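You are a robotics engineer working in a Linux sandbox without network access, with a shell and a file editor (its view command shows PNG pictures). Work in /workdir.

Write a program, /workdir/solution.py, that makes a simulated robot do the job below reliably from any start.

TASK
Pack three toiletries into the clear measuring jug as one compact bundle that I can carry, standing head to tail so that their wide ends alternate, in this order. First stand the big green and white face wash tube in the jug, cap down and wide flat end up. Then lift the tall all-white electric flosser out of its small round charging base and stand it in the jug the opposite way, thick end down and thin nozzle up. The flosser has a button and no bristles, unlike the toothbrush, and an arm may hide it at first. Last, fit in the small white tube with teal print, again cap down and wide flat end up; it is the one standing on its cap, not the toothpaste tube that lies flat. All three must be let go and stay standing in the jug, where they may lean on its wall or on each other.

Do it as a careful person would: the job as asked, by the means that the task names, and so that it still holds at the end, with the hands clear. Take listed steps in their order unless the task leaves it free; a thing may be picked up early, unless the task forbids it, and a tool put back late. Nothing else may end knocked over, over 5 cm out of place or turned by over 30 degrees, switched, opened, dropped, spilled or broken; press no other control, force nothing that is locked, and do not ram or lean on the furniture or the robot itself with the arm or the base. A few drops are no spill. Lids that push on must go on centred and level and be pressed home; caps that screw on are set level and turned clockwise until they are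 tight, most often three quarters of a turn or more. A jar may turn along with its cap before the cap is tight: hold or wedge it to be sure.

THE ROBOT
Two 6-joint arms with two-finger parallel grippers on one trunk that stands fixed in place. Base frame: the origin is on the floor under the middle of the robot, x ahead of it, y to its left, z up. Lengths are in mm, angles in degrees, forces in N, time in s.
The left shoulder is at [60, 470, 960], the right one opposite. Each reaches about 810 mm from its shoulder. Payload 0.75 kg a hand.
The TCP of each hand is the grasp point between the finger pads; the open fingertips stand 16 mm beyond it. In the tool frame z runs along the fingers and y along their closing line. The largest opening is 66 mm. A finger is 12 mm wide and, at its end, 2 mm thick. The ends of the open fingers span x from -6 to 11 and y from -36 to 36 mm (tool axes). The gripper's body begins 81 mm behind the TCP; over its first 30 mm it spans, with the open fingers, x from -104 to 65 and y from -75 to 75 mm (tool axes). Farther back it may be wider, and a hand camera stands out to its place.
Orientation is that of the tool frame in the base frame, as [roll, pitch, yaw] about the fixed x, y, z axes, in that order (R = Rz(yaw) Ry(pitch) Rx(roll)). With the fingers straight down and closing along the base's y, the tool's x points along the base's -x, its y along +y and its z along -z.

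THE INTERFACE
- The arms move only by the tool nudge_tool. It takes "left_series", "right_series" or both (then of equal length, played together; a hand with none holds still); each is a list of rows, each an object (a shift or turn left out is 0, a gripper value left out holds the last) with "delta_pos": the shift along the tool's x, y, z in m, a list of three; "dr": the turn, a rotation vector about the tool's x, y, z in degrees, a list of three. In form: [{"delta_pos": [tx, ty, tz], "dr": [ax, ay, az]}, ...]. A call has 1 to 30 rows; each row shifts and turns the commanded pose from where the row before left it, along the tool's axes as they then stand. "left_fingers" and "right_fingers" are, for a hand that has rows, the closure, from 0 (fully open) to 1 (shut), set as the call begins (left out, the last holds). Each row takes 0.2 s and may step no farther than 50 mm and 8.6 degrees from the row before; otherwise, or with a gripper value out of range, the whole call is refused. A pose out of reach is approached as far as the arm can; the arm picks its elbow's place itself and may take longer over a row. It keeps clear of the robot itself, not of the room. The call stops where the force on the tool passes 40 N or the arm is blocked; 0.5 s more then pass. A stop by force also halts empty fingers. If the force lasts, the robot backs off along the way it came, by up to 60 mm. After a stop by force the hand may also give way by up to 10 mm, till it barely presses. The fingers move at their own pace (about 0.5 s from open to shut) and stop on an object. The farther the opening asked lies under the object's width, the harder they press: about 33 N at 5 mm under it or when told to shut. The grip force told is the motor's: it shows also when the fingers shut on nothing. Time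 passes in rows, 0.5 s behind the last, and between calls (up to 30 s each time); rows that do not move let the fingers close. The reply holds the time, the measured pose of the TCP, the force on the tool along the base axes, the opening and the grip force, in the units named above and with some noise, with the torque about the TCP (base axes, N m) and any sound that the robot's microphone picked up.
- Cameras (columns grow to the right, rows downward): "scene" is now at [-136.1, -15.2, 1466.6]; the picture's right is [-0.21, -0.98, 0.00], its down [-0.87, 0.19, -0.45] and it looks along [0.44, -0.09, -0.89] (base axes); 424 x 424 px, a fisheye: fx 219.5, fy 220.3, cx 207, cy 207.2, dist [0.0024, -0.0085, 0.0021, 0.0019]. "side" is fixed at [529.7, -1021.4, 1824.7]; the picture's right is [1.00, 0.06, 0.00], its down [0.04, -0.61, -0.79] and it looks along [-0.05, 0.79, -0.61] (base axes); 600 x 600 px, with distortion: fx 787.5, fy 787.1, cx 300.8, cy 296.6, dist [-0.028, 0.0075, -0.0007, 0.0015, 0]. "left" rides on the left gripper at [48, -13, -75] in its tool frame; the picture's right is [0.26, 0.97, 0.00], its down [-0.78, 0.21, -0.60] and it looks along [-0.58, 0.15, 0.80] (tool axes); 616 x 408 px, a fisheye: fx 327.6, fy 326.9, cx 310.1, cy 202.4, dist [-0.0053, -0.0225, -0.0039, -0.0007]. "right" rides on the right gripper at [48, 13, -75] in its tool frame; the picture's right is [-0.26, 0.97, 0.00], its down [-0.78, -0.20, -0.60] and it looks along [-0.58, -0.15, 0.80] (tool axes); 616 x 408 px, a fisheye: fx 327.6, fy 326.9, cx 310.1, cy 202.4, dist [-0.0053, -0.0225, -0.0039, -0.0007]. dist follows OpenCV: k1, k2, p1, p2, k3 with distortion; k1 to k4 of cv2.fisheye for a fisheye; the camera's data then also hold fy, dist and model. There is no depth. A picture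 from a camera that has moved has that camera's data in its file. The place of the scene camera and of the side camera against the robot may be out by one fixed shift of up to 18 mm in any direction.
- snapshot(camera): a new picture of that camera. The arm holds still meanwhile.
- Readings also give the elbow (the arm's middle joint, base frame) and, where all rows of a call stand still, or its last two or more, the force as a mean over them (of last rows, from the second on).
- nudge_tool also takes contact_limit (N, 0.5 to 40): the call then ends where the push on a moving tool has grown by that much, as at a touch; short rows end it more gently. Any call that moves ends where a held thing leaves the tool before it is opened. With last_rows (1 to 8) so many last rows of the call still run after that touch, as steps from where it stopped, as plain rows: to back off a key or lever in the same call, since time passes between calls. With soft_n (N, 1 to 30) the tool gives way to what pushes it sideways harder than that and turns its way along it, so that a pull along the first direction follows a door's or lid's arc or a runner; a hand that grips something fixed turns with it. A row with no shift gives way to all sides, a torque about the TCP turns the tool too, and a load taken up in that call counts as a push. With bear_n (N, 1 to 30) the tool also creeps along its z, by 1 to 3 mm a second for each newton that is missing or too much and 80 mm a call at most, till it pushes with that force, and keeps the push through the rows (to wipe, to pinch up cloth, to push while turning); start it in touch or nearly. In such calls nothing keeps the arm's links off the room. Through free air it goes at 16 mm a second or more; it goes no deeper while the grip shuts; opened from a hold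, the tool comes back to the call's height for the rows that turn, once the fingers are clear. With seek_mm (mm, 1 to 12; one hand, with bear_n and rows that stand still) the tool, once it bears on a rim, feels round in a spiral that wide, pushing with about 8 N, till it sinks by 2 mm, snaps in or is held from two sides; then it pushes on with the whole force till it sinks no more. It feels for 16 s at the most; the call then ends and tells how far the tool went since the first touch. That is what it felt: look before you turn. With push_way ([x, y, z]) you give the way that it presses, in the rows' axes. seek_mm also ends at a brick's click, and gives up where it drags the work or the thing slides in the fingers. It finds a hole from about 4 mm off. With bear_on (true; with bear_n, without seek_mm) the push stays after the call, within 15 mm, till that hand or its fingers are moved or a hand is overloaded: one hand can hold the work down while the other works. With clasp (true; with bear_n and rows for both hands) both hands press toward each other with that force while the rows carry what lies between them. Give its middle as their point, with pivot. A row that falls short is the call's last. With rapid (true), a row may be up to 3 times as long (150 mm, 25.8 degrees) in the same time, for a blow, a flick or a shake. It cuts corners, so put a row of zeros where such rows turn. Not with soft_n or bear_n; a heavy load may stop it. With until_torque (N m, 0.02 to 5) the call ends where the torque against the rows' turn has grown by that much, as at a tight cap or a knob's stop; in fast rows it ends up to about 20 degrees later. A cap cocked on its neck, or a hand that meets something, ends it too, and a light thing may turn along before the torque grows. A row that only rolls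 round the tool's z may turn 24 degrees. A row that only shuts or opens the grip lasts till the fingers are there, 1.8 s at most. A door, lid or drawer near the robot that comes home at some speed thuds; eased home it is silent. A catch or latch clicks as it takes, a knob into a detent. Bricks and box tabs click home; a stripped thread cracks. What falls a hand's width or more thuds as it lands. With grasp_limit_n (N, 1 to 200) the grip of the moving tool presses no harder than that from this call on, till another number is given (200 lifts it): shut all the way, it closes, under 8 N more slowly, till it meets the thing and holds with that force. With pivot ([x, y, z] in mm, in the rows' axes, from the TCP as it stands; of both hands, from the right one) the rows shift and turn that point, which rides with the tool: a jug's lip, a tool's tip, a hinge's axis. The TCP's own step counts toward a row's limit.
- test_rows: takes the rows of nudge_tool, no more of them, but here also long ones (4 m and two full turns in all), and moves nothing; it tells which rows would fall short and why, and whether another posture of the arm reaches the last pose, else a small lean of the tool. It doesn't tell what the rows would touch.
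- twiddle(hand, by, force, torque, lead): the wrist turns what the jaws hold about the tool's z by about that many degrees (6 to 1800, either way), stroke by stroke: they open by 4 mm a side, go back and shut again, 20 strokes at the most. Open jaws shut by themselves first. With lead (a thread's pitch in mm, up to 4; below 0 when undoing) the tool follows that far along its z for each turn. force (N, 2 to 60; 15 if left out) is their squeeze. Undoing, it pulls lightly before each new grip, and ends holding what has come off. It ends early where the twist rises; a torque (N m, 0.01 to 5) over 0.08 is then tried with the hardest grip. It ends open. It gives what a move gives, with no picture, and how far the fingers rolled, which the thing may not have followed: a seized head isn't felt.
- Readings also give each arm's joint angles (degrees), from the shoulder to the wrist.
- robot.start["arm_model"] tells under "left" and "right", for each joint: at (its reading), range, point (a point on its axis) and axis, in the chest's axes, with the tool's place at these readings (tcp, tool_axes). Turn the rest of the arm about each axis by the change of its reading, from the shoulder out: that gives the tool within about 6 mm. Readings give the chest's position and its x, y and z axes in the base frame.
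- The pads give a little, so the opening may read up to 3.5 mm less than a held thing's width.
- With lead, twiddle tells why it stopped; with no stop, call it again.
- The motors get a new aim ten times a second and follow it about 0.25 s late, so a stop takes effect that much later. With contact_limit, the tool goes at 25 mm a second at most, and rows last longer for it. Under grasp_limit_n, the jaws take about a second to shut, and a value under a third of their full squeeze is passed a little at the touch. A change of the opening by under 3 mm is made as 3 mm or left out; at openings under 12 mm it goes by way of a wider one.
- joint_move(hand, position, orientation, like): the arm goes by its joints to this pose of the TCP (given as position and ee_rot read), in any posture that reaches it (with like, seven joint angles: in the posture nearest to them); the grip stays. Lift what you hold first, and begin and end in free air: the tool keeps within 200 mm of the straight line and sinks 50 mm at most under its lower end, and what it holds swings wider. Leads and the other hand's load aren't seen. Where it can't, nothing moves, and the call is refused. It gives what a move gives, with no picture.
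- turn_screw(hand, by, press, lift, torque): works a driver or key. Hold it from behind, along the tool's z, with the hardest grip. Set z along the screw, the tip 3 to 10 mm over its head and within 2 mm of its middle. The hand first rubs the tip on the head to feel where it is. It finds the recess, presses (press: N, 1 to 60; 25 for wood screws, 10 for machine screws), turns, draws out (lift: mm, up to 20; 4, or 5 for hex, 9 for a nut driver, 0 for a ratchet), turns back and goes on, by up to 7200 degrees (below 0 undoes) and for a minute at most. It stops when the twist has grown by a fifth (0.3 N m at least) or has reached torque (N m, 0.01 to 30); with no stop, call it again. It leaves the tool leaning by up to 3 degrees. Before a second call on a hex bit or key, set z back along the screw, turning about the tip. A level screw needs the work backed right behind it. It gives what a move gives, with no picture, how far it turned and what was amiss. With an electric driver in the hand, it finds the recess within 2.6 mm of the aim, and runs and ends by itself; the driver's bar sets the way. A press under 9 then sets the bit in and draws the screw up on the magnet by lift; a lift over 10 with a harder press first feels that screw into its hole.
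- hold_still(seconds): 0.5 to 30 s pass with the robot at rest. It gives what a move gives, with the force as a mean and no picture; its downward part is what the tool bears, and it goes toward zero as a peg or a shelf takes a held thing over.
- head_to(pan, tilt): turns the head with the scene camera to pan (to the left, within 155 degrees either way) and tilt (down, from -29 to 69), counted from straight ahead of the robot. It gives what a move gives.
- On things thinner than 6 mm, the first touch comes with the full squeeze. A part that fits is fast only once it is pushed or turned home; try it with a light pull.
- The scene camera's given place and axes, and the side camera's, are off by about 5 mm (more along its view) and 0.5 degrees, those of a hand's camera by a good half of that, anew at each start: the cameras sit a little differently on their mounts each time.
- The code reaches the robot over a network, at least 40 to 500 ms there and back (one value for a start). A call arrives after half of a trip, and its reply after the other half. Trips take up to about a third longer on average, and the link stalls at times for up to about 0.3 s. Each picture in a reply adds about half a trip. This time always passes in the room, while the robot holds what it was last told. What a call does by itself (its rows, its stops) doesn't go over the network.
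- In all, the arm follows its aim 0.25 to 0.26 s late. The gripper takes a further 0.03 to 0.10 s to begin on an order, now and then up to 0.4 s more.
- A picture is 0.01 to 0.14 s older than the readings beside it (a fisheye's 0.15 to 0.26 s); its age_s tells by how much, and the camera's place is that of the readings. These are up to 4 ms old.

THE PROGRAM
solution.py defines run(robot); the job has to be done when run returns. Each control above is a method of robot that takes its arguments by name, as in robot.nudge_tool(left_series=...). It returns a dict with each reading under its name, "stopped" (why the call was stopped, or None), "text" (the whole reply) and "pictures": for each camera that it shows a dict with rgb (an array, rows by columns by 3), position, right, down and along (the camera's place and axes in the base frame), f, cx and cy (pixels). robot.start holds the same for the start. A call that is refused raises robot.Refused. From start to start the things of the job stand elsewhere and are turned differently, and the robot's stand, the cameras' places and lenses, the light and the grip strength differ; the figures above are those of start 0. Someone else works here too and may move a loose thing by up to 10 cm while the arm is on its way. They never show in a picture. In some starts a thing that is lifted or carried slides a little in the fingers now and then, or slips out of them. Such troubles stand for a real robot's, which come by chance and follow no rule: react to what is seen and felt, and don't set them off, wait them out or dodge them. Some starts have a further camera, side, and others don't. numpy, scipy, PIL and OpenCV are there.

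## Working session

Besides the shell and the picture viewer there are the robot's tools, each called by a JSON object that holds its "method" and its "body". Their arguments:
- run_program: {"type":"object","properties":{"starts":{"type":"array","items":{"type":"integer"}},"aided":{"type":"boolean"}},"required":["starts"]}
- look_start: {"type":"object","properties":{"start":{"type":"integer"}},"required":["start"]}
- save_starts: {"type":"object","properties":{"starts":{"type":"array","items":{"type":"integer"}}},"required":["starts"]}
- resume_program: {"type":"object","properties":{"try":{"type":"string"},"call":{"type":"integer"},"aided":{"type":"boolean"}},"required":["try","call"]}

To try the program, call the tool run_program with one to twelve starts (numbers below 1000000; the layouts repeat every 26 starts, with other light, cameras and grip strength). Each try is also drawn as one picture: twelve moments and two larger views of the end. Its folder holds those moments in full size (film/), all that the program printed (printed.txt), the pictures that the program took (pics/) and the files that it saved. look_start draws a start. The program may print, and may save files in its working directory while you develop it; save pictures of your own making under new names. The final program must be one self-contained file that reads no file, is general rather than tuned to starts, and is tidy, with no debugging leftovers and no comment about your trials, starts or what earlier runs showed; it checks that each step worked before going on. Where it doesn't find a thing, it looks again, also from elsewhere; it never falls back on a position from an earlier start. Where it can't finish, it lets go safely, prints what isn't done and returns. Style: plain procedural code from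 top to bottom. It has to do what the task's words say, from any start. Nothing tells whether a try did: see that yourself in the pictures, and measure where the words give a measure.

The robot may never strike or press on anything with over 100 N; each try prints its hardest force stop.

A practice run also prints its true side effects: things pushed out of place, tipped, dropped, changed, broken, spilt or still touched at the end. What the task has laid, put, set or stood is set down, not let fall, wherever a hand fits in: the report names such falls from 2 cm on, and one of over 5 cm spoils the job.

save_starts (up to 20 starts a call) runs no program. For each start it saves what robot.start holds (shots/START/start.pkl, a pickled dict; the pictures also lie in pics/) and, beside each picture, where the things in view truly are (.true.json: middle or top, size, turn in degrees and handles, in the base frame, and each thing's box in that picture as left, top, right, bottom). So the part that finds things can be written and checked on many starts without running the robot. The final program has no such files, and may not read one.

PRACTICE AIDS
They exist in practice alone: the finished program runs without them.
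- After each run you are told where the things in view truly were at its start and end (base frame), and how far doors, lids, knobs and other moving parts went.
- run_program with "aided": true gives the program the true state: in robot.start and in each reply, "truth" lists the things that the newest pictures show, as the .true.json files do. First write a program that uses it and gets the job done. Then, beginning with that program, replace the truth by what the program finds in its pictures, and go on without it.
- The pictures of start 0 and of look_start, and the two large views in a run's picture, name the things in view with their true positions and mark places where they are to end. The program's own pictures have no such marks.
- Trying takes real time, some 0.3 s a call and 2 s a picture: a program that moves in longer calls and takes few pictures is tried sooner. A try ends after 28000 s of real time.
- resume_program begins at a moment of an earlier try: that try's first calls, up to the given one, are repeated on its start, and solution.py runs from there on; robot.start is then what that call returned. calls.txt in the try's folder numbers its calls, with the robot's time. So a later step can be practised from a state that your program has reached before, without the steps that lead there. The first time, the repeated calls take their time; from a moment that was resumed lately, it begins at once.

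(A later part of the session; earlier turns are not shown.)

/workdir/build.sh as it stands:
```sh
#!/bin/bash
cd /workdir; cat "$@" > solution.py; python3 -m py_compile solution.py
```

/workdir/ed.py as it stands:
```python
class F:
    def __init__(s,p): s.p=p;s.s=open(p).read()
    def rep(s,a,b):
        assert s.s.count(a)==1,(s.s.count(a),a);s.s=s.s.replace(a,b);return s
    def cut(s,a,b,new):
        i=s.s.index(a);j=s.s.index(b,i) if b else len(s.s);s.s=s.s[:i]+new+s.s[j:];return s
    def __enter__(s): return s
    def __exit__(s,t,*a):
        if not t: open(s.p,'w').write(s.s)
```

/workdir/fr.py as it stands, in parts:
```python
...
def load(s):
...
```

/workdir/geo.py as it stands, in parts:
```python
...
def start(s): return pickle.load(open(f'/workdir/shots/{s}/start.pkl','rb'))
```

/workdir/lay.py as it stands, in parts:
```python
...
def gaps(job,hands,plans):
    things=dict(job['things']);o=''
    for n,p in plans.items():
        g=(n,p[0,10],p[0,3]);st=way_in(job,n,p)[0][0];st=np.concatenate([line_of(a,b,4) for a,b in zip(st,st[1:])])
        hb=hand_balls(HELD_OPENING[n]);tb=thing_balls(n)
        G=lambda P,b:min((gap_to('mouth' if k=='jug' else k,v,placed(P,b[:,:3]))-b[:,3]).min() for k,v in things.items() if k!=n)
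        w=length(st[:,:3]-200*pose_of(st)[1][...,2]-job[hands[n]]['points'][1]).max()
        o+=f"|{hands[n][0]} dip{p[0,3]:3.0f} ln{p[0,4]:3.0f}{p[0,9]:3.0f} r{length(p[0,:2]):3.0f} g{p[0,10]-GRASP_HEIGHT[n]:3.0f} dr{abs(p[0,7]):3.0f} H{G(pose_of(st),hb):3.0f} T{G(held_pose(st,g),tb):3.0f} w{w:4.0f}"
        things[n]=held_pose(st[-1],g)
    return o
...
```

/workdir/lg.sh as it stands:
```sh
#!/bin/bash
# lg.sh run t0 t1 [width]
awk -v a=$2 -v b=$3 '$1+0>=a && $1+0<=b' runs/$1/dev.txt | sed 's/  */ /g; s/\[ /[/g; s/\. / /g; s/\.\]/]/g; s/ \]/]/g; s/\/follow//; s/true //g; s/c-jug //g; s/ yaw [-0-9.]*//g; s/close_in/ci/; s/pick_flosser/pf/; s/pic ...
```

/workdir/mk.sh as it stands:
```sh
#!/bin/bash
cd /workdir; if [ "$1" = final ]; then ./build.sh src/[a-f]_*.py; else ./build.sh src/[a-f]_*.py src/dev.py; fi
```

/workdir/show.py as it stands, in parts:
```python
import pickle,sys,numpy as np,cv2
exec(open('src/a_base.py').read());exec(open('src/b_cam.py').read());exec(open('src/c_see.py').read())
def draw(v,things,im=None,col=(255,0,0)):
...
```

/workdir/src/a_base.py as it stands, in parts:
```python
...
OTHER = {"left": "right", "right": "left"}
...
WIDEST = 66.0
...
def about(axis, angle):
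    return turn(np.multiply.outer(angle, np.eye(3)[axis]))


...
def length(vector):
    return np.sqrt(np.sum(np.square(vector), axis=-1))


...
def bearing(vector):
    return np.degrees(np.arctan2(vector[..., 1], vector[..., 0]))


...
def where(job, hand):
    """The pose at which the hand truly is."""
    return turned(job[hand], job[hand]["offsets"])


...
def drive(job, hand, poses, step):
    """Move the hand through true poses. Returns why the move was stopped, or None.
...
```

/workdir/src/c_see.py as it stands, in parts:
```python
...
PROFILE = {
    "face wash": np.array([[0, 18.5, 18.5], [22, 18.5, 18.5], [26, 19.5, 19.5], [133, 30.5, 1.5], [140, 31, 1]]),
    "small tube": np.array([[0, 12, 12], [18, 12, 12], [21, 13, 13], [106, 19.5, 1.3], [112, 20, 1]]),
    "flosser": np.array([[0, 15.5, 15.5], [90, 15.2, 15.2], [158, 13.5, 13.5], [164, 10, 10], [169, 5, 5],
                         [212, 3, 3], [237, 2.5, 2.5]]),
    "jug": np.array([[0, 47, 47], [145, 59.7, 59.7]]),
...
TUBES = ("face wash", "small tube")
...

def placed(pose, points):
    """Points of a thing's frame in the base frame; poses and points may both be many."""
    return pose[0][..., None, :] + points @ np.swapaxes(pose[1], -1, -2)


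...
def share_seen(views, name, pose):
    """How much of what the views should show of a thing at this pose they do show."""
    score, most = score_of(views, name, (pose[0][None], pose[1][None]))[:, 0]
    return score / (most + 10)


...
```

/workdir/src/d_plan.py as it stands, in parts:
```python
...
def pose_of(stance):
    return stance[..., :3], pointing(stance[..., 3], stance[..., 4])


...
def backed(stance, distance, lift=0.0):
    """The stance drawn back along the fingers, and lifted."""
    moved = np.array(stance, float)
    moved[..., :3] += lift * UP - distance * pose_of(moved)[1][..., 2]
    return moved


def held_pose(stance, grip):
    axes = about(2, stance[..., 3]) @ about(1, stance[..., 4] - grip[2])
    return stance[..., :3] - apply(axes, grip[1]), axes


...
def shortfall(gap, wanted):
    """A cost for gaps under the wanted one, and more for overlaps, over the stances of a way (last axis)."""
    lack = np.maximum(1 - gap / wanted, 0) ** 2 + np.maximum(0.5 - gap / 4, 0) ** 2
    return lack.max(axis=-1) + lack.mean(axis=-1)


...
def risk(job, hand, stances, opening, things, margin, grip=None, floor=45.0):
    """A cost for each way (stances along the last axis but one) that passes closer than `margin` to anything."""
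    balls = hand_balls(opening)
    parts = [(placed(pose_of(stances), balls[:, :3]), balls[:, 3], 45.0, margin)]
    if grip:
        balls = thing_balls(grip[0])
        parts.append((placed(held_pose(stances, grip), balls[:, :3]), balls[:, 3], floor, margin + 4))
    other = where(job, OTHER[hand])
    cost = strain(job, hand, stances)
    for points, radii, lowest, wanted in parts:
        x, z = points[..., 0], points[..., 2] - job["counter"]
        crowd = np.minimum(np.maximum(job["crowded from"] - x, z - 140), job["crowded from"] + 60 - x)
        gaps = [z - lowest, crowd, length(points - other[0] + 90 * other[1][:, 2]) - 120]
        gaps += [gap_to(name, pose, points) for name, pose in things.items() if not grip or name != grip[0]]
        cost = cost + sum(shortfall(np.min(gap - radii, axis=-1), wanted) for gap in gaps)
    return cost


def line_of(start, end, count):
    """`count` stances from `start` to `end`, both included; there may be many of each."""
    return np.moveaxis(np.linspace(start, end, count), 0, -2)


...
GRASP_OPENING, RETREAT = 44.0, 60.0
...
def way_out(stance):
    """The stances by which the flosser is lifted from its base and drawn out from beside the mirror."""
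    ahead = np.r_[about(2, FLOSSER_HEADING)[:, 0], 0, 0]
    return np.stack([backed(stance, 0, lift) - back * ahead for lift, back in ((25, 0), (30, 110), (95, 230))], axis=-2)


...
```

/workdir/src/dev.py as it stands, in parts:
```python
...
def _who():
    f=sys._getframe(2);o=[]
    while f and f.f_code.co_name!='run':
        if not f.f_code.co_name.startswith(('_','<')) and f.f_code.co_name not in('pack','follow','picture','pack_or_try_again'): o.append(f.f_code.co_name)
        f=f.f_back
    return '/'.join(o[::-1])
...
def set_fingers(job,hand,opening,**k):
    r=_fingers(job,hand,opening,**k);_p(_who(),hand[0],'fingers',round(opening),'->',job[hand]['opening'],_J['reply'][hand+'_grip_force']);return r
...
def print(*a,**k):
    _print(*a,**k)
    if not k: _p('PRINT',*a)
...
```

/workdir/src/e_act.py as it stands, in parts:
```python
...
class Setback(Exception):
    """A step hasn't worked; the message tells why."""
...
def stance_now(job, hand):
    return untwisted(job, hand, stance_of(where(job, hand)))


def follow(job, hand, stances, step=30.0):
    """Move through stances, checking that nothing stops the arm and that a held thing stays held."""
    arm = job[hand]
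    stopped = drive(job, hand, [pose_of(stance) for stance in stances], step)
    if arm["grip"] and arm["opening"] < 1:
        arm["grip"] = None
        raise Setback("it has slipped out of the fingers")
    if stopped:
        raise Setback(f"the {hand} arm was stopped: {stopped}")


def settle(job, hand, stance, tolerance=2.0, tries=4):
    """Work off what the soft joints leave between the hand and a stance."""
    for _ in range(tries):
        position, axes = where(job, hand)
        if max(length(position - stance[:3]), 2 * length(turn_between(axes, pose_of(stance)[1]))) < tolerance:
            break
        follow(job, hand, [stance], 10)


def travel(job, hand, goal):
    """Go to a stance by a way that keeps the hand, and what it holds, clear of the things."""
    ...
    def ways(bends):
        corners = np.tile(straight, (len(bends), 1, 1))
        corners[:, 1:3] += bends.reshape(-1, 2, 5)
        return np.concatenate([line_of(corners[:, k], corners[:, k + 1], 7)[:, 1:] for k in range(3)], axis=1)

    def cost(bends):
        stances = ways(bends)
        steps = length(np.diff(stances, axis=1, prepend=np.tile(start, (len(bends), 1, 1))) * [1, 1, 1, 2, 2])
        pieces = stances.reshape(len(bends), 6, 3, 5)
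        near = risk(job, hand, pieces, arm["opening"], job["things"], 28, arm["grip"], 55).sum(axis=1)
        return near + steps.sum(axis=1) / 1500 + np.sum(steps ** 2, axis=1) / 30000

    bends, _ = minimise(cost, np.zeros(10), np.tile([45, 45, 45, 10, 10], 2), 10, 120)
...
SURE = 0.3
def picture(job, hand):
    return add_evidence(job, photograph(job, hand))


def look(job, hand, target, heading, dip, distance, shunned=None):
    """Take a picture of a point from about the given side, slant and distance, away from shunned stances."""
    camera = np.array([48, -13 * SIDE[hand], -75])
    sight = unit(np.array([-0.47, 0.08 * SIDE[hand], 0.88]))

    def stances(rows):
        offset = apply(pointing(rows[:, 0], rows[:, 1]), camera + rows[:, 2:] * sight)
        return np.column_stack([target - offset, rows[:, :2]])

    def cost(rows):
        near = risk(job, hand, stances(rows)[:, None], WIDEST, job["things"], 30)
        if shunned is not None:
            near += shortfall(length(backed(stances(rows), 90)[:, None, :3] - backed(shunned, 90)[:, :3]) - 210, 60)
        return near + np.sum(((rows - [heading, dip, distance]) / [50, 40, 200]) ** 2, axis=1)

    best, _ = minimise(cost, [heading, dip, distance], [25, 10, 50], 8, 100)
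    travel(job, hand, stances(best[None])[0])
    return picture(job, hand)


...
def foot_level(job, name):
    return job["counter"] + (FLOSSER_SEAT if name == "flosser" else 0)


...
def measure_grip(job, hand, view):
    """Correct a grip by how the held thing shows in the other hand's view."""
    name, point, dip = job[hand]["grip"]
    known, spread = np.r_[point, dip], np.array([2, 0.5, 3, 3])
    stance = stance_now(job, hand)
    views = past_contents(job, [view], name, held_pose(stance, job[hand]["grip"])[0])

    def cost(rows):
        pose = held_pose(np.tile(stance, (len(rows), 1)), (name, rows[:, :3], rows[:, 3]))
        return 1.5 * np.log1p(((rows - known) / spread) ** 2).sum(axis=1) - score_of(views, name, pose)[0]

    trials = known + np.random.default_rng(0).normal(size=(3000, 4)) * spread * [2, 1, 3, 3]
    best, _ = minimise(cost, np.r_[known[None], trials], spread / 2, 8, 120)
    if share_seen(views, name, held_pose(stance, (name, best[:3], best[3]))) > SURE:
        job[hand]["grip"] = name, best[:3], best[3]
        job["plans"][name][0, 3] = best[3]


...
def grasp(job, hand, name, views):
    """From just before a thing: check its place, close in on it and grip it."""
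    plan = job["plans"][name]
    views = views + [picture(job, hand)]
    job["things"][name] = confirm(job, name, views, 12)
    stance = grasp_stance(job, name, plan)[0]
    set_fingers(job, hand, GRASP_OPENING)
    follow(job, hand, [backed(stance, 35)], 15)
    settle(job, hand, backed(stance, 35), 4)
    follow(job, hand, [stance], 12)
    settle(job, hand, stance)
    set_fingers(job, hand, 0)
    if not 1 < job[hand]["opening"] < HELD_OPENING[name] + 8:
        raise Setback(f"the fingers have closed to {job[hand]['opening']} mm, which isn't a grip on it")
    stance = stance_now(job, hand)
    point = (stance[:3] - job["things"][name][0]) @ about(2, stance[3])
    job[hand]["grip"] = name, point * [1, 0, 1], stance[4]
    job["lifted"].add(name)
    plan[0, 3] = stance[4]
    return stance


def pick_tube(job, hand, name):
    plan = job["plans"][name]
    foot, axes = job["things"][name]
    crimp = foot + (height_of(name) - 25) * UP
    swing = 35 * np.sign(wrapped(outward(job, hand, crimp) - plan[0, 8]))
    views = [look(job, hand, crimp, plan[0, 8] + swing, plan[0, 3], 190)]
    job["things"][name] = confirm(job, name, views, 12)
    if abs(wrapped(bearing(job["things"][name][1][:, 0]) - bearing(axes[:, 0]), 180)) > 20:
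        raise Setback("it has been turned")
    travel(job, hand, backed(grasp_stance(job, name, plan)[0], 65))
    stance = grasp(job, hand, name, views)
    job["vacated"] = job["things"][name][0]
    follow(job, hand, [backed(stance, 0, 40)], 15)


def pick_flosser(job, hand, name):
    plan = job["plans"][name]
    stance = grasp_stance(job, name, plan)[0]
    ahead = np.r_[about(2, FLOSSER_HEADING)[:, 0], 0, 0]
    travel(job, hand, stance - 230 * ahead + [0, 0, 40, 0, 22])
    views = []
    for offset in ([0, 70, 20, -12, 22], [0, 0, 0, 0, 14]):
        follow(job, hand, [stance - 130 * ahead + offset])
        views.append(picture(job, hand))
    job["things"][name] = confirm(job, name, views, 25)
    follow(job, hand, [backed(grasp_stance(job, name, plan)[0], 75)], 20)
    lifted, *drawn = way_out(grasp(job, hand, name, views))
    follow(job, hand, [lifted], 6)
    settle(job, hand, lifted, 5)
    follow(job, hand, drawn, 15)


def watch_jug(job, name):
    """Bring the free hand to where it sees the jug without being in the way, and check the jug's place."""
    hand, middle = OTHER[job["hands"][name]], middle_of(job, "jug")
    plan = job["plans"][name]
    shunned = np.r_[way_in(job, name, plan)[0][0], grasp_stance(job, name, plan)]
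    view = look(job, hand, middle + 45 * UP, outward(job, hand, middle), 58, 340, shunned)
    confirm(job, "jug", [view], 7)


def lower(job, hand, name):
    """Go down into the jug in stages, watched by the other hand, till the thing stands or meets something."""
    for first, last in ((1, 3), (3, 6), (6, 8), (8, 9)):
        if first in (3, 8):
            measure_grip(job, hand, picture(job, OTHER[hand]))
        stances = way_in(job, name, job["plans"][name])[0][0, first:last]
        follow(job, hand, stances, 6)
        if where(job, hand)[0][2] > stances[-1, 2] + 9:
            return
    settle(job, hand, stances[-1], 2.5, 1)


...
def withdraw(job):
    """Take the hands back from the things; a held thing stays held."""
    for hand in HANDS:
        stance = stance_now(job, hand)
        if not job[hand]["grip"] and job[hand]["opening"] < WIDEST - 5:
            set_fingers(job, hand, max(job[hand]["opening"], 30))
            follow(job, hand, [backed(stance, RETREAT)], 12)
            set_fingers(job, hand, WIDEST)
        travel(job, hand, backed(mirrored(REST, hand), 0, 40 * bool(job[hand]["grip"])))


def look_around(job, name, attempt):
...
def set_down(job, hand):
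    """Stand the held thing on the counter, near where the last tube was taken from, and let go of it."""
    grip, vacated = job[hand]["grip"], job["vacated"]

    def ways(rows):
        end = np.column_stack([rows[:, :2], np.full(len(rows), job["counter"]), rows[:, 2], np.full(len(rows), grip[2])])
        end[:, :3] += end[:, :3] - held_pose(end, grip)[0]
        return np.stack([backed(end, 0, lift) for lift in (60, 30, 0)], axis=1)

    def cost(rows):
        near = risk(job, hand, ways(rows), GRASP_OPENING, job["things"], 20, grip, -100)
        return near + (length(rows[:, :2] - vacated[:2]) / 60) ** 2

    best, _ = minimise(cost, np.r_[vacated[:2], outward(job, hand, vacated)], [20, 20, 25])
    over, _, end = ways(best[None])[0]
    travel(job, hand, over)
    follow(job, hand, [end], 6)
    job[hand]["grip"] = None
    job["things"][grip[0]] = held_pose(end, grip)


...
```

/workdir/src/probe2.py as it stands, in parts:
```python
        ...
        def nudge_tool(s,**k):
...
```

```bash
cd /workdir && ./lg.sh 017_start0 110 175 190 | head -32; echo; ./lg.sh 017_start10 72 73 | tail -4
```

```text
 113.5 pt/look/travel r [334 -67 1093 46 62] e [1 -0 -1] [-0 0 0] F [-8 -13 -6] op 66.0 q [80 -6 63 15] 
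 113.5 pt/look PHOTO 15 r
 113.5 CONFIRM face wash [-2.2 -1.2 0] 0.74 err [-8 -2.5] -1
 119.3 pt/travel r [377 -1 1078 11 59] e [2 1 -4] [0 0 0] F [-12 -26 -13] op 66.0 q [47 -25 81 54] 
 119.3 pt/grasp PHOTO 16 r
 119.3 CONFIRM face wash [0.7 0.8 0] 0.22 err [-7.3 -1.7] -1
 121.1 pt/grasp r fingers 44 -> 44.0 0.1
 122.9 pt/grasp r [392 1 1057 11 59] e [2 -0 1] [0 -0 0] F [2 6 8] op 44.0 q [49 -25 77 54] 
 125.0 pt/grasp r [408 6 1025 11 59] e [-1 0 -2] [0 0 0] F [1 3 5] op 44.0 q [51 -25 72 55] 
 126.4 pt/grasp r fingers 0 -> 12.6 32.8
 128.6 STOP  7 (right hand): the held thing left the tool; the commanded pose is now the measured one
 128.6 pt r [408 5 1065 11 59] e [0 -0 0] [-0 0 -0] F [8 15 8] op 0.0 q [40 -24 81 50] mine [37.7 144.1] 940 0 | face [-44 88] foot 882 tilt 95
 128.6 PRINT Setback with the face wash: it has slipped out of the fingers
 134.3 MOVED face wash tube [334 -50 916] -> [334 -54 913] 111.0 99
 134.3 withdraw/travel l [278 455 1181 0 65] e [-2 5 1] [-0 -0 -0] F [-5 -2 -11] op 66.0 q [103 -5 88 11] 
 135.5 withdraw r fingers 30 -> 30.0 0.2
 138.4 withdraw r [378 -5 1130 11 58] e [-1 -4 14] [-1 -1 0] F [-12 -28 -18] op 30.0 q [31 -24 91 48] 
 139.6 withdraw r fingers 66 -> 66.0 0.0
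 146.3 withdraw/travel r [277 -454 1179 0 65] e [-3 -4 -1] [-1 -0 1] F [6 4 5] op 66.0 q [103 -1 88 7] 
 152.6 tock/look_around/look/travel l [145 146 1175 -8 68] e [-1 2 -3] [-1 0 0] F [0 12 -14] op 66.0 q [77 -24 102 78] 
 152.6 take_stock/look_around/look PHOTO 17 l
 158.2 tock/look_around/look/travel l [273 177 1178 -61 68] e [1 1 0] [-0 -0 -0] F [-8 10 -14] op 66.0 q [82 1 84 -4] 
 158.2 take_stock/look_around/look PHOTO 18 l
 163.8 tock/look_around/look/travel l [196 -1 1153 -41 64] e [1 -0 -6] [-0 0 0] F [-1 21 -14] op 66.0 q [56 -19 86 42] 
 163.8 take_stock/look_around/look PHOTO 19 l
 170.4 ake_stock/look_around/travel l [280 454 1187 0 64] e [-0 4 7] [0 -1 -0] F [-6 -2 -8] op 66.0 q [102 -5 88 11] 

 72.3 PLAN 2.59
 72.3 face wash right [-11 -21 -48 57 14 13 -7 6 127 -2 125]
 72.3 flosser left [-7 26 -56 22 15 12 -2 -1 -13 1 184]
 72.3 small tube right [28 -0 76 72 15 4 1 16 9 -0 105]
```

View /workdir/runs/017_start0/film.png

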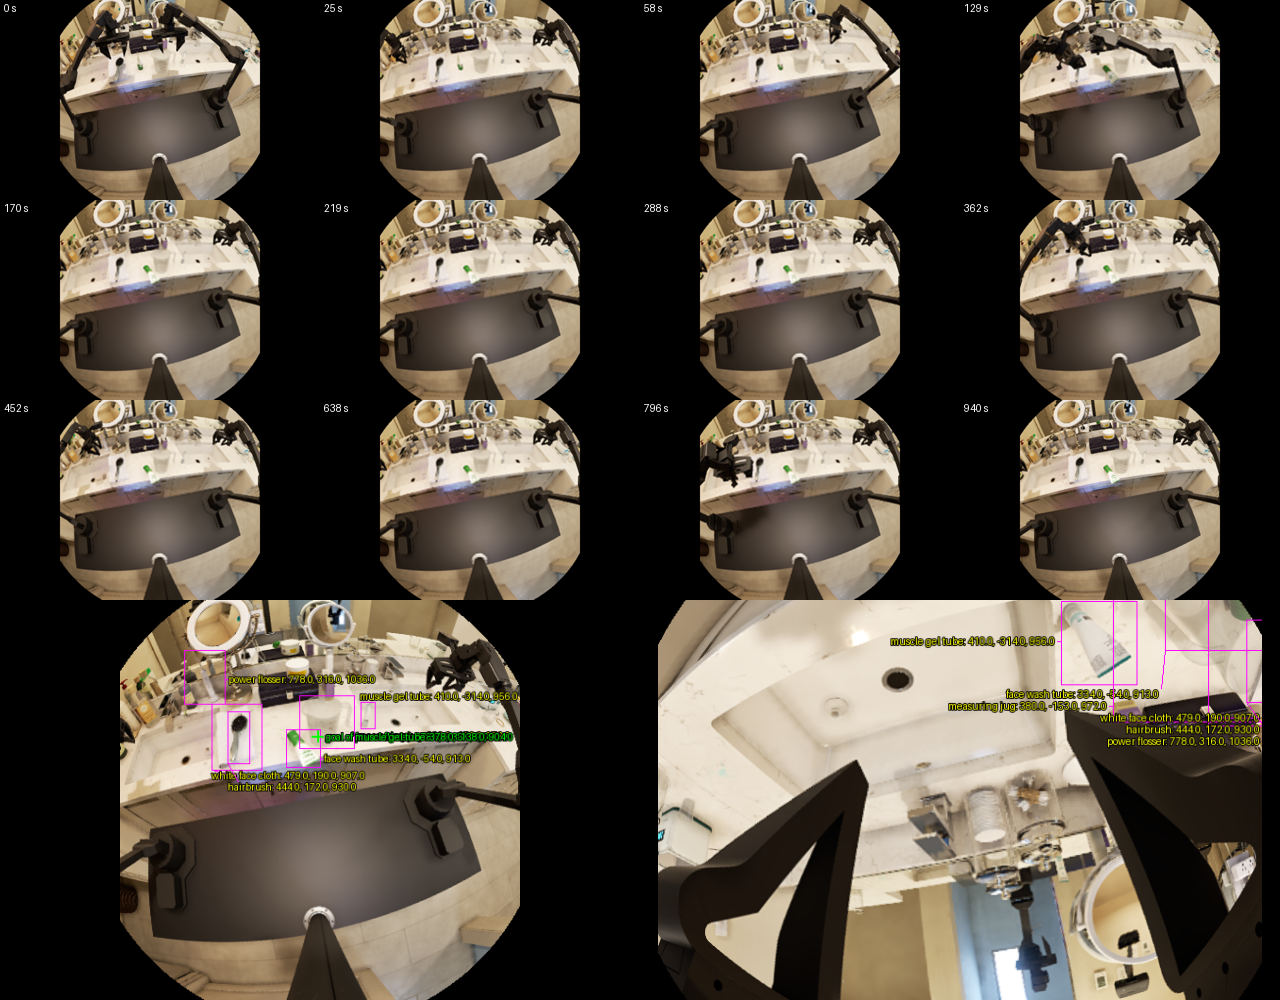

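```bash
cd /workdir && ls runs/017_start0 runs/017_start0/film | head -40; sed -n 38,48p runs/017_start0/calls.txt | cut -c1-220
```

```text
runs/017_start0:
calls.txt
dev.txt
film
film.png
log.pkl
pics
printed.txt
solution.py

runs/017_start0/film:
00_0s.png
01_25s.png
02_58s.png
03_129s.png
04_170s.png
05_219s.png
06_288s.png
07_362s.png
08_452s.png
09_638s.png
10_796s.png
11_940s.png
38 113.6 s snapshot
39 119.3 s nudge_tool
40 119.4 s snapshot
41 121.1 s nudge_tool
42 122.9 s nudge_tool
43 125.0 s nudge_tool
44 126.4 s nudge_tool
45 128.6 s nudge_tool
46 134.3 s nudge_tool
47 135.5 s nudge_tool
48 138.4 s nudge_tool
```

```bash
cd /workdir && grep -n "pick_flosser\|charger\|MOVED" runs/017_start9/dev.txt | head -3 >/dev/null; ./lg.sh 017_start9 185 235 200 | grep -v PHOTO | head -24; python3 - <<'E'
import pickle
V,job=pickle.load(open('/workdir/runs/017_start9/log.pkl','rb'))
print([(i,m['who'],round(m['clock'])) for i,(v,m) in enumerate(V) if i>20])
print([k for k in V[-1][1]['truth']])
E
```

```text
 185.1 pf l [638 536 1122 -25 40] e [2 1 0] [-0 -0 -0] F [-18 -6 -8] op 66.1 q [64 37 56 -51] 
 187.9 pf l [634 464 1103 -13 32] e [-2 -0 2] [0 -0 -0] F [18 2 3] op 66.1 q [86 32 28 -38] 
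 187.9 CONFIRM flosser [2.9 -0.5 0] 0.55 err [-12.2 18.9] 78
 190.4 pf l [698 449 1125 -13 18] e [1 -2 -0] [-0 -0 0] F [-16 -0 0] op 66.1 q [77 53 16 -56] 
 190.4 CONFIRM flosser [0.2 -0.2 0] 0.45 err [-12 18.6] 78
 191.9 pf/grasp l fingers 44 -> 43.9 0.1
 193.9 pf/grasp l [735 443 1114 -13 18] e [1 1 2] [-0 0 0] F [-15 -2 -1] op 43.9 q [67 45 17 -48] 
 195.9 pf/grasp l [766 436 1100 -13 19] e [0 2 -1] [-0 0 0] F [-23 -1 -3] op 43.9 q [56 38 19 -40] 
 197.9 pf/grasp/settle l [765 436 1106 -13 18] e [-1 1 5] [-0 -0 -0] F [8 1 -6] op 43.9 q [56 38 19 -40] 
 199.9 pf/grasp/settle l [765 433 1096 -13 19] e [-1 -1 -6] [1 0 -0] F [-14 -2 1] op 43.9 q [57 40 19 -42] 
 201.5 pf/grasp/settle l [765 433 1096 -13 19] e [-1 -2 -5] [0 0 -0] F [-21 -1 -2] op 43.9 q [57 40 19 -42] 
 203.1 pf/grasp/settle l [766 434 1103 -13 18] e [0 -0 2] [0 -0 -0] F [-20 -0 -2] op 43.9 q [56 39 19 -41] 
 204.4 pf/grasp l fingers 0 -> 6.1 23.8
 206.8 pf l [768 435 1127 -13 18] e [1 1 -2] [-0 0 0] F [-24 -2 -6] op 4.9 q [50 32 23 -34] mine [291.7 385.7] 940 0 | flos [299 380] foot 917 tilt 0
 212.0 MOVED flosser base [778 416 912] -> [701 434 912] -83.0 3
 212.0 pf l [540 487 1203 -13 18] e [-2 1 4] [-0 -0 0] F [15 2 1] op 4.9 q [101 54 26 -58] mine [64.4 437.6] 1016 0 | flos [77 438] foot 991 tilt 2
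 220.6 pi/travel l [446 70 1256 -82 17] e [-4 1 -2] [-0 0 0] F [-9 7 -5] op 4.9 q [62 61 57 -62] mine [-29.2 20.5] 1069 1 | flos [-30 20] foot 1045 tilt 2
 220.6 CONFIRM jug [-0.7 -1.1 0] 0.44 err [-3.3 12.1] 117
 220.6 GRIP flosser [0.8 -0 187 18] -> [1.2 0 211.4 20.3] 0.51
 223.2 pi/settle l [451 72 1271 -78 18] e [-1 0 -2] [0 -0 0] F [-14 11 -11] op 4.9 q [58 55 56 -55] mine [-23.8 20.8] 1059 2 | flos [-25 23] foot 1060 tilt 1
 226.2 pi/lower l [457 72 1228 -79 20] e [0 -1 -6] [1 1 -0] F [20 -12 8] op 4.9 q [66 59 53 -62] mine [-18.9 22.9] 1016 1 | flos [-21 25] foot 1017 tilt 0
 226.2 GRIP flosser [1.2 0 211.4 20.3] -> [1.2 0 210.8 19.3] 0.51
 230.4 pi/lower l [462 72 1171 -79 19] e [-1 -3 -4] [0 0 -0] F [1 0 5] op 4.9 q [78 68 48 -76] mine [-13.1 22.7] 960 1 | flos [-15 24] foot 959 tilt 1
 233.2 pi/lower l [468 77 1134 -78 18] e [0 0 -1] [0 -0 0] F [1 -1 5] op 4.9 q [84 74 46 -86] mine [-7.1 27] 923 1 | flos [-8 28] foot 923 tilt 1
[(21, 'inspect/look', 164), (22, 'watch_jug/look', 177), (23, 'pick_flosser', 185), (24, 'pick_flosser', 188), (25, 'pick_flosser/grasp', 190), (26, 'put_in', 221), (27, 'put_in/lower', 226), (28, 'put_in/lower', 233), (29, 'inspect', 246), (30, 'inspect/look', 251), (31, 'watch_jug/look', 263), (32, 'pick_tube/look', 269), (33, 'pick_tube/grasp', 274), (34, 'put_in', 289), (35, 'put_in/lower', 294), (36, 'put_in/lower', 300), (37, 'inspect', 313), (38, 'inspect/look', 319)]
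['face wash tube', 'jug', 'power flosser', 'muscle gel tube', 'hairbrush', 'white face cloth', 'measuring jug', 'bandage box', 'top vanity drawer', 'wrapped bandage', 'box clasp', 'mirror light knob', 'lighted mirror head', 'lighted make-up mirror', 'flosser button', 'soap pump', 'toothpaste tube', 'flosser base', 'toothpaste cap', 'corner tap lever', 'white mirror head', 'main tap lever', 'tall pad jar lid', 'swab jar lid', 'tall pad jar', 'tub lid', 'body butter tub', 'jewelry box lid', 'jewelry box', 'hand soap bottle', 'mouthwash cap', 'flosser base cord', 'flosser base plug', 'mirror cord']
```

```bash
cd /workdir && cp solution.py /tmp/sol_keep.py && cat > solution.py <<'E'
import numpy as np
from scipy.spatial.transform import Rotation
def run(robot):
    r=robot.nudge_tool(right_series=[{},{}],right_fingers=1.0,grasp_limit_n=12)
    R=Rotation.from_euler('xyz',r['right_ee_rot'],degrees=True).as_matrix()
    for k in range(9):
        r=robot.nudge_tool(right_series=[{'delta_pos':(R.T@[0,0,0.005]).tolist()}]*2)
        t=[t for t in r['truth'] if t['name']=='face wash tube']
        print(r['clock'],r['right_position'][2],r['right_opening'],r['right_grip_force'],[(x['centre'],x['tilt']) for x in t],(r['stopped'] or '')[:50])
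        if r['stopped']: break
E
```

```text
(no output)
```

{"method": "resume_program", "body": {"try": "017_start0", "call": 43, "aided": true}}

```text
start 0: the program ran to its end; ended at 131 s after 4 calls; force stops 0; side effects: hand cream is still touched; picture: runs/018_start0/film.png
truly, at the start (base frame, mm): face wash tube middle [416.0, 7.0, 970.0], turned -170.0 degrees; jug top [378.0, -138.0, 904.0], turned -84.0 degrees; power flosser middle [778.0, 316.0, 1036.0], turned -78.0 degrees; muscle gel tube middle [410.0, -314.0, 956.0], turned 122.0 degrees; measuring jug middle [380.0, -153.0, 972.0], turned -84.0 degrees; hairbrush middle [444.0, 172.0, 930.0], turned -7.0 degrees; white face cloth middle [479.0, 190.0, 907.0], its own corners [[336.0, 98.0, 905.0], [340.0, 102.0, 910.0], [639.0, 136.0, 908.0], [636.0, 139.0, 903.0]], 50% lying open; box clasp middle [602.0, -52.0, 944.0], turned to -0.0 degrees (shut 0.0, open 80.0); bandage box middle [628.0, -220.0, 951.0], turned -90.0 degrees; wrapped bandage middle [633.0, -219.0, 944.0], its own corners [[591.0, -204.0, 902.0], [591.0, -234.0, 902.0], [662.0, -234.0, 996.0], [662.0, -204.0, 996.0]], 68% lying open; wrapped bandage middle [639.0, -221.0, 949.0], its own corners [[602.0, -206.0, 902.0], [602.0, -236.0, 902.0], [665.0, -236.0, 1004.0], [665.0, -206.0, 1004.0]], 60% lying open; wrapped bandage middle [645.0, -219.0, 954.0], its own corners [[614.0, -204.0, 902.0], [614.0, -234.0, 902.0], [667.0, -234.0, 1010.0], [667.0, -204.0, 1010.0]], 49% lying open; wrapped bandage middle [649.0, -221.0, 957.0], its own corners [[622.0, -206.0, 902.0], [622.0, -236.0, 902.0], [668.0, -236.0, 1014.0], [668.0, -206.0, 1014.0]], 45% lying open
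truly, at the end (base frame, mm): face wash tube middle [414.0, 5.0, 970.0], turned -169.0 degrees; jug top [378.0, -138.0, 904.0], turned -84.0 degrees; power flosser middle [778.0, 316.0, 1036.0], turned -78.0 degrees; muscle gel tube middle [410.0, -314.0, 956.0], turned 122.0 degrees; measuring jug middle [380.0, -153.0, 972.0], turned -84.0 degrees; hairbrush middle [444.0, 172.0, 930.0], turned -7.0 degrees; box clasp middle [602.0, -52.0, 944.0], turned to -0.0 degrees (shut 0.0, open 80.0); white face cloth middle [479.0, 190.0, 907.0], its own corners [[336.0, 98.0, 905.0], [340.0, 102.0, 910.0], [639.0, 136.0, 908.0], [636.0, 139.0, 903.0]], 50% lying open; jewelry box lid middle [684.0, -51.0, 973.0], turned to -0.0 degrees (shut 0.0, open 92.0); top vanity drawer middle [497.0, -31.0, 771.0], slid to 0.0 (shut 0.0, open 380.0); jewelry box middle [681.0, -51.0, 925.0], turned -89.0 degrees; tub lid middle [707.0, -104.0, 1038.0], turned -72.0 degrees; body butter tub middle [707.0, -104.0, 1012.0], turned -72.0 degrees; bandage box middle [628.0, -220.0, 951.0], turned -90.0 degrees; wrapped bandage middle [633.0, -219.0, 944.0], its own corners [[591.0, -204.0, 902.0], [591.0, -234.0, 902.0], [662.0, -234.0, 996.0], [662.0, -204.0, 996.0]], 68% lying open; wrapped bandage middle [639.0, -221.0, 949.0], its own corners [[602.0, -206.0, 902.0], [602.0, -236.0, 902.0], [665.0, -236.0, 1004.0], [665.0, -206.0, 1004.0]], 60% lying open
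truly, parts that move: box clasp turns from 0 (shut) to 80 (open) degrees: -0 at the start, -0 to -0 on the way, -0 at the end; top vanity drawer slides from 0 (shut) to 380 (open) mm: 0 at the start, 0 to 0 on the way, 0 at the end; mirror light knob turns from 0 (shut) to 90 (open) degrees: 0 at the start, 0 to 0 on the way, 0 at the end; lighted mirror head turns from -10 (shut) to 32 (open) degrees: 29.6 at the start, 29.6 to 29.6 on the way, 29.6 at the end; flosser button slides from 0 (shut) to 2 (open) mm: -0 at the start, -0 to -0 on the way, -0 at the end; corner tap lever turns from 0 (shut) to 24 (open) degrees: -0 at the start, -0 to -0 on the way, -0 at the end; white mirror head turns from -15 (shut) to 35 (open) degrees: 17.1 at the start, 17.1 to 17.1 on the way, 17.1 at the end; main tap lever turns from 0 (shut) to 24 (open) degrees: -0 at the start, -0 to -0 on the way, -0 at the end
129.2 1033.4 14.3 9.9 [([415.0, 5.0, 977.0], 0)] 
130.3 1044.5 15.0 0.0 [([412.0, 4.0, 971.0], 2)] 
131.3 1045.0 8.0 21.4 [([414.0, 5.0, 970.0], 1)] stopped in row 1 (right hand): the held thing left
```

```bash
cd /workdir && grep -h "fingers 0\|GRIP face\|GRIP small" runs/017_start23/dev.txt runs/017_start9/dev.txt | cut -c1-120 | grep fingers; for r in 017_start23 017_start9; do grep mine runs/$r/dev.txt | sed 's/.*op \([0-9.]*\) .*| \(....\).*/\2 \1/' | tr '\n' ' ' | sed 's/face //g;s/flos //g; s/smal //g'; echo; done; python3 -c "
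import pickle;s=pickle.load(open('shots/0/start.pkl','rb'));print(s['arm_model']['left']['range'])"
```

```text
 123.9 pick_tube/grasp l fingers 0 -> 12.5 33.2
 203.1 pick_flosser/grasp l fingers 0 -> 4.0 33.6
 289.9 pick_tube/grasp l fingers 0 -> 7.6 32.9
 123.6 pick_tube/grasp l fingers 0 -> 12.8 23.8
 204.4 pick_flosser/grasp l fingers 0 -> 6.1 23.8
 280.9 pick_tube/grasp r fingers 0 -> 8.5 24.1
12.5 12.5 12.5 12.5 12.5 12.5 12.5 12.5 12.5 4.0 4.0 4.0 4.0 4.0 4.0 4.0 4.0 4.0 4.0 7.6 7.3 7.3 7.3 7.3 7.3 7.3 
12.8 11.0 11.0 11.0 11.0 11.0 11.0 11.0 4.9 4.9 4.9 4.9 4.9 4.9 4.9 4.9 8.5 8.5 8.5 8.5 8.3 8.3 8.3 
[[-175.0, 175.0], [-104.0, 70.0], [0.0, 0.0], [2.0, 178.0], [-175.0, 175.0], [-105.0, 126.0], [-175.0, 175.0]]
```

```bash
cd /workdir && cat > /tmp/e2.py <<'E'
from ed import F
with F('src/d_plan.py') as f:
    f.rep('''    other = where(job, OTHER[hand])
    cost = strain''','''    cost = strain''')
    f.rep('''        gaps = [z - lowest, crowd, length(points - other[0] + 90 * other[1][:, 2]) - 120]
''','''        gaps = [z - lowest, crowd]
''')
    f.rep('''def line_of(start''','''def crowding(stances, others):
    """A cost for each way on which the hand comes near the other hand at any of its stances."""
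    apart = length(backed(stances, 80)[..., None, :3] - backed(others, 80)[:, :3])
    return shortfall(apart.min(axis=-1) - 210, 50)


def line_of(start''')
with F('src/e_act.py') as f:
    f.cut('def follow','def settle','''def follow(job, hand, stances, step=30.0):
    """Move through stances, checking that nothing stops the arm and that a held thing stays held.

    A tube tapers, so the fingers' opening tells how far it has slid in them.
    """
    arm = job[hand]
    opening = arm["opening"]
    stopped = drive(job, hand, [pose_of(stance) for stance in stances], step)
    if arm["grip"] and arm["opening"] < 1:
        arm["grip"] = None
        raise Setback("it has slipped out of the fingers")
    if arm["grip"] and arm["grip"][0] in TUBES and opening - arm["opening"] > 0.5:
        arm["grip"][1][2] += (opening - arm["opening"]) / (2 * taper(arm["grip"][0]))
    if stopped:
        raise Setback(f"the {hand} arm was stopped: {stopped}")


''')
    f.rep('''arm["grip"], 55).sum(axis=1)
''','''arm["grip"], 55).sum(axis=1)
        near += crowding(pieces, stance_now(job, OTHER[hand])[None]).sum(axis=1)
''')
    f.rep('def look(job, hand, target, heading, dip, distance, shunned=None):','def look(job, hand, target, heading, dip, distance, shunned=()):')
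    f.rep('''        if shunned is not None:
            near += shortfall(length(backed(stances(rows), 90)[:, None, :3] - backed(shunned, 90)[:, :3]) - 210, 60)
''','''        near += crowding(stances(rows)[:, None], np.array([*shunned, stance_now(job, OTHER[hand])]))
''')
    f.rep('''    follow(job, hand, [stance], 12)
    settle(job, hand, stance)
''','''    follow(job, hand, [stance], 12)
    settle(job, hand, stance, 3)
''')
    f.rep('''def settle(job, hand, stance, tolerance=2.0, tries=4):''','''def settle(job, hand, stance, tolerance, tries=4):''')
    f.rep('''    lifted, *drawn = way_out(grasp(job, hand, name, views))
    follow(job, hand, [lifted], 6)
    settle(job, hand, lifted, 5)
    follow(job, hand, drawn, 15)
''','''    stance = grasp(job, hand, name, views)
    lifted, *drawn = way_out(stance)
    follow(job, hand, [lifted], 6)
    settle(job, hand, lifted, 5)
    measure_grip(job, hand, picture(job, hand))
    if held_pose(stance_now(job, hand), job[hand]["grip"])[0][2] < foot_level(job, name) + 13:
        raise Setback("it hasn't come out of its base")
    follow(job, hand, drawn, 15)
''')
    f.rep('''    if share_seen(views, name, held_pose(stance, (name, best[:3], best[3]))) > SURE:''','''    if share_seen(views, name, held_pose(stance, (name, best[:3], best[3]))) > SURE * 0.7:''')
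with F('src/c_see.py') as f:
    f.rep('''def placed(pose''','''def taper(name):
    """By how much a tube's half thickness falls for each mm of its height."""
    (low, _, thick), (high, _, thin) = PROFILE[name][2:4]
    return (thick - thin) / (high - low)


def placed(pose''')
E
PYTHONPATH=. python3 /tmp/e2.py && sed -i 's/g=(n,p\[0,10\],p\[0,3\])/g=(n,p[0,10]*UP,p[0,3])/' lay.py && ./mk.sh && OMP_NUM_THREADS=1 python3 lay.py 0 3 10 2>&1 | cut -c1-200
```

```text
 0  2.27 |r dip 58 ln  5  0 r 23 g  1 dr  4 H 11 T 12 w 578|l dip 19 ln  5  1 r 28 g  0 dr  1 H 32 T 10 w 569|r dip 72 ln 14 -0 r 28 g  4 dr 16 H  7 T 14 w 588 13
 3  2.40 |l dip 62 ln 12 -0 r 24 g  0 dr  2 H 11 T 11 w 566|l dip 16 ln -1  2 r 28 g  0 dr  0 H 30 T 11 w 543|r dip 55 ln  8 -3 r 30 g  5 dr 15 H  7 T 10 w 592 13
10  2.37 |r dip 57 ln  4 -0 r 23 g  1 dr  3 H 11 T 12 w 566|l dip 22 ln 16  2 r 27 g  0 dr  2 H 35 T 11 w 589|r dip 75 ln 10 -3 r 30 g  4 dr 15 H  5 T 12 w 585 13
```

```bash
cd /workdir && cat > /tmp/e3.py <<'E'
from ed import F
with F('src/e_act.py') as f:
    f.cut('def follow','def settle','''def move(job, hand, stances, step):
    """Move through stances, checking that a held thing stays held. Returns why the arm was stopped, or None.

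    A tube tapers, so the fingers' opening tells how far it has slid in them.
    """
    arm = job[hand]
    opening = arm["opening"]
    stopped = drive(job, hand, [pose_of(stance) for stance in stances], step)
    if arm["grip"] and arm["opening"] < 1:
        arm["grip"] = None
        raise Setback("it has slipped out of the fingers")
    if arm["grip"] and arm["grip"][0] in TUBES and opening - arm["opening"] > 0.5:
        arm["grip"][1][2] += (opening - arm["opening"]) / (2 * taper(arm["grip"][0]))
    return stopped


def follow(job, hand, stances, step=30.0):
    stopped = move(job, hand, stances, step)
    if stopped:
        raise Setback(f"the {hand} arm was stopped: {stopped}")


''')
    f.rep('''        follow(job, hand, [stance], 10)
''','''        move(job, hand, [stance], 10)
''')
    f.rep('''    plan[0, 3] = stance[4]
    return stance

''','''    plan[0, 3] = stance[4]
    return stance


def let_down(job, hand, level):
    """Lower the held thing till its foot is at this level, and let go of it."""
    stance = stance_now(job, hand)
    foot, axes = held_pose(stance, job[hand]["grip"])
    move(job, hand, [backed(stance, 0, min(level - foot[2], 0))], 6)
    job["things"][job[hand]["grip"][0]] = np.r_[foot[:2], level], about(2, bearing(axes[:, 0]))
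    job[hand]["grip"] = None
    set_fingers(job, hand, GRASP_OPENING)
    follow(job, hand, [backed(stance_now(job, hand), RETREAT)], 12)


def take(job, hand, name, views):
    """Grip a thing and lift it; if it slides far in the fingers, grip it anew. Returns the stance lifted from."""
    lift, step, most_slide = (40, 15, 11) if name in TUBES else (25, 6, 19)
    for _ in range(3):
        stance = grasp(job, hand, name, views)
        height = job[hand]["grip"][1][2]
        move(job, hand, [backed(stance, 0, lift)], step)
        if name == "flosser":
            measure_grip(job, hand, picture(job, hand))
        slid = job[hand]["grip"][1][2] - height
        if slid < most_slide:
            return backed(stance, 0, max(slid, 0))
        let_down(job, hand, foot_level(job, name))
        views = []
    raise Setback("it keeps sliding in the fingers")

''')
    f.rep('''    stance = grasp(job, hand, name, views)
    job["vacated"] = job["things"][name][0]
    follow(job, hand, [backed(stance, 0, 40)], 15)''','''    job["vacated"] = foot
    settle(job, hand, backed(take(job, hand, name, views), 0, 40), 15)''')
    f.cut('''    stance = grasp(job, hand, name, views)
    lifted, *drawn''','def watch_jug','''    lifted, *drawn = way_out(take(job, hand, name, views))
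    settle(job, hand, lifted, 5)
    follow(job, hand, drawn, 15)


''')
    f.rep('''        follow(job, hand, stances, 6)
        if where(job, hand)[0][2] > stances[-1, 2] + 9:''','''        move(job, hand, stances, 6)
        if where(job, hand)[0][2] > stances[-1, 2] + 9:''')
    f.rep('''        stance = stance_now(job, hand)
        if not job[hand]["grip"] and job[hand]["opening"] < WIDEST - 5:
            set_fingers(job, hand, max(job[hand]["opening"], 30))
            follow(job, hand, [backed(stance, RETREAT)], 12)
            set_fingers(job, hand, WIDEST)
''','''        if not job[hand]["grip"] and job[hand]["opening"] < WIDEST - 5:
            set_fingers(job, hand, max(job[hand]["opening"], 30))
            move(job, hand, [backed(stance_now(job, hand), RETREAT)], 12)
            set_fingers(job, hand, WIDEST)
        if where(job, hand)[0][0] > job["crowded from"] + 60:
            follow(job, hand, way_out(stance_now(job, hand))[1:], 15)
''')
    f.rep('''    over, _, end = ways(best[None])[0]
    travel(job, hand, over)
    follow(job, hand, [end], 6)
    job[hand]["grip"] = None
    job["things"][grip[0]] = held_pose(end, grip)
''','''    travel(job, hand, ways(best[None])[0, 0])
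    let_down(job, hand, job["counter"])
''')
with F('src/dev.py') as f:
    f.rep("'pack_or_try_again')","'pack_or_try_again','move')")
E
PYTHONPATH=. python3 /tmp/e3.py && ./mk.sh
```

```text
(no output)
```

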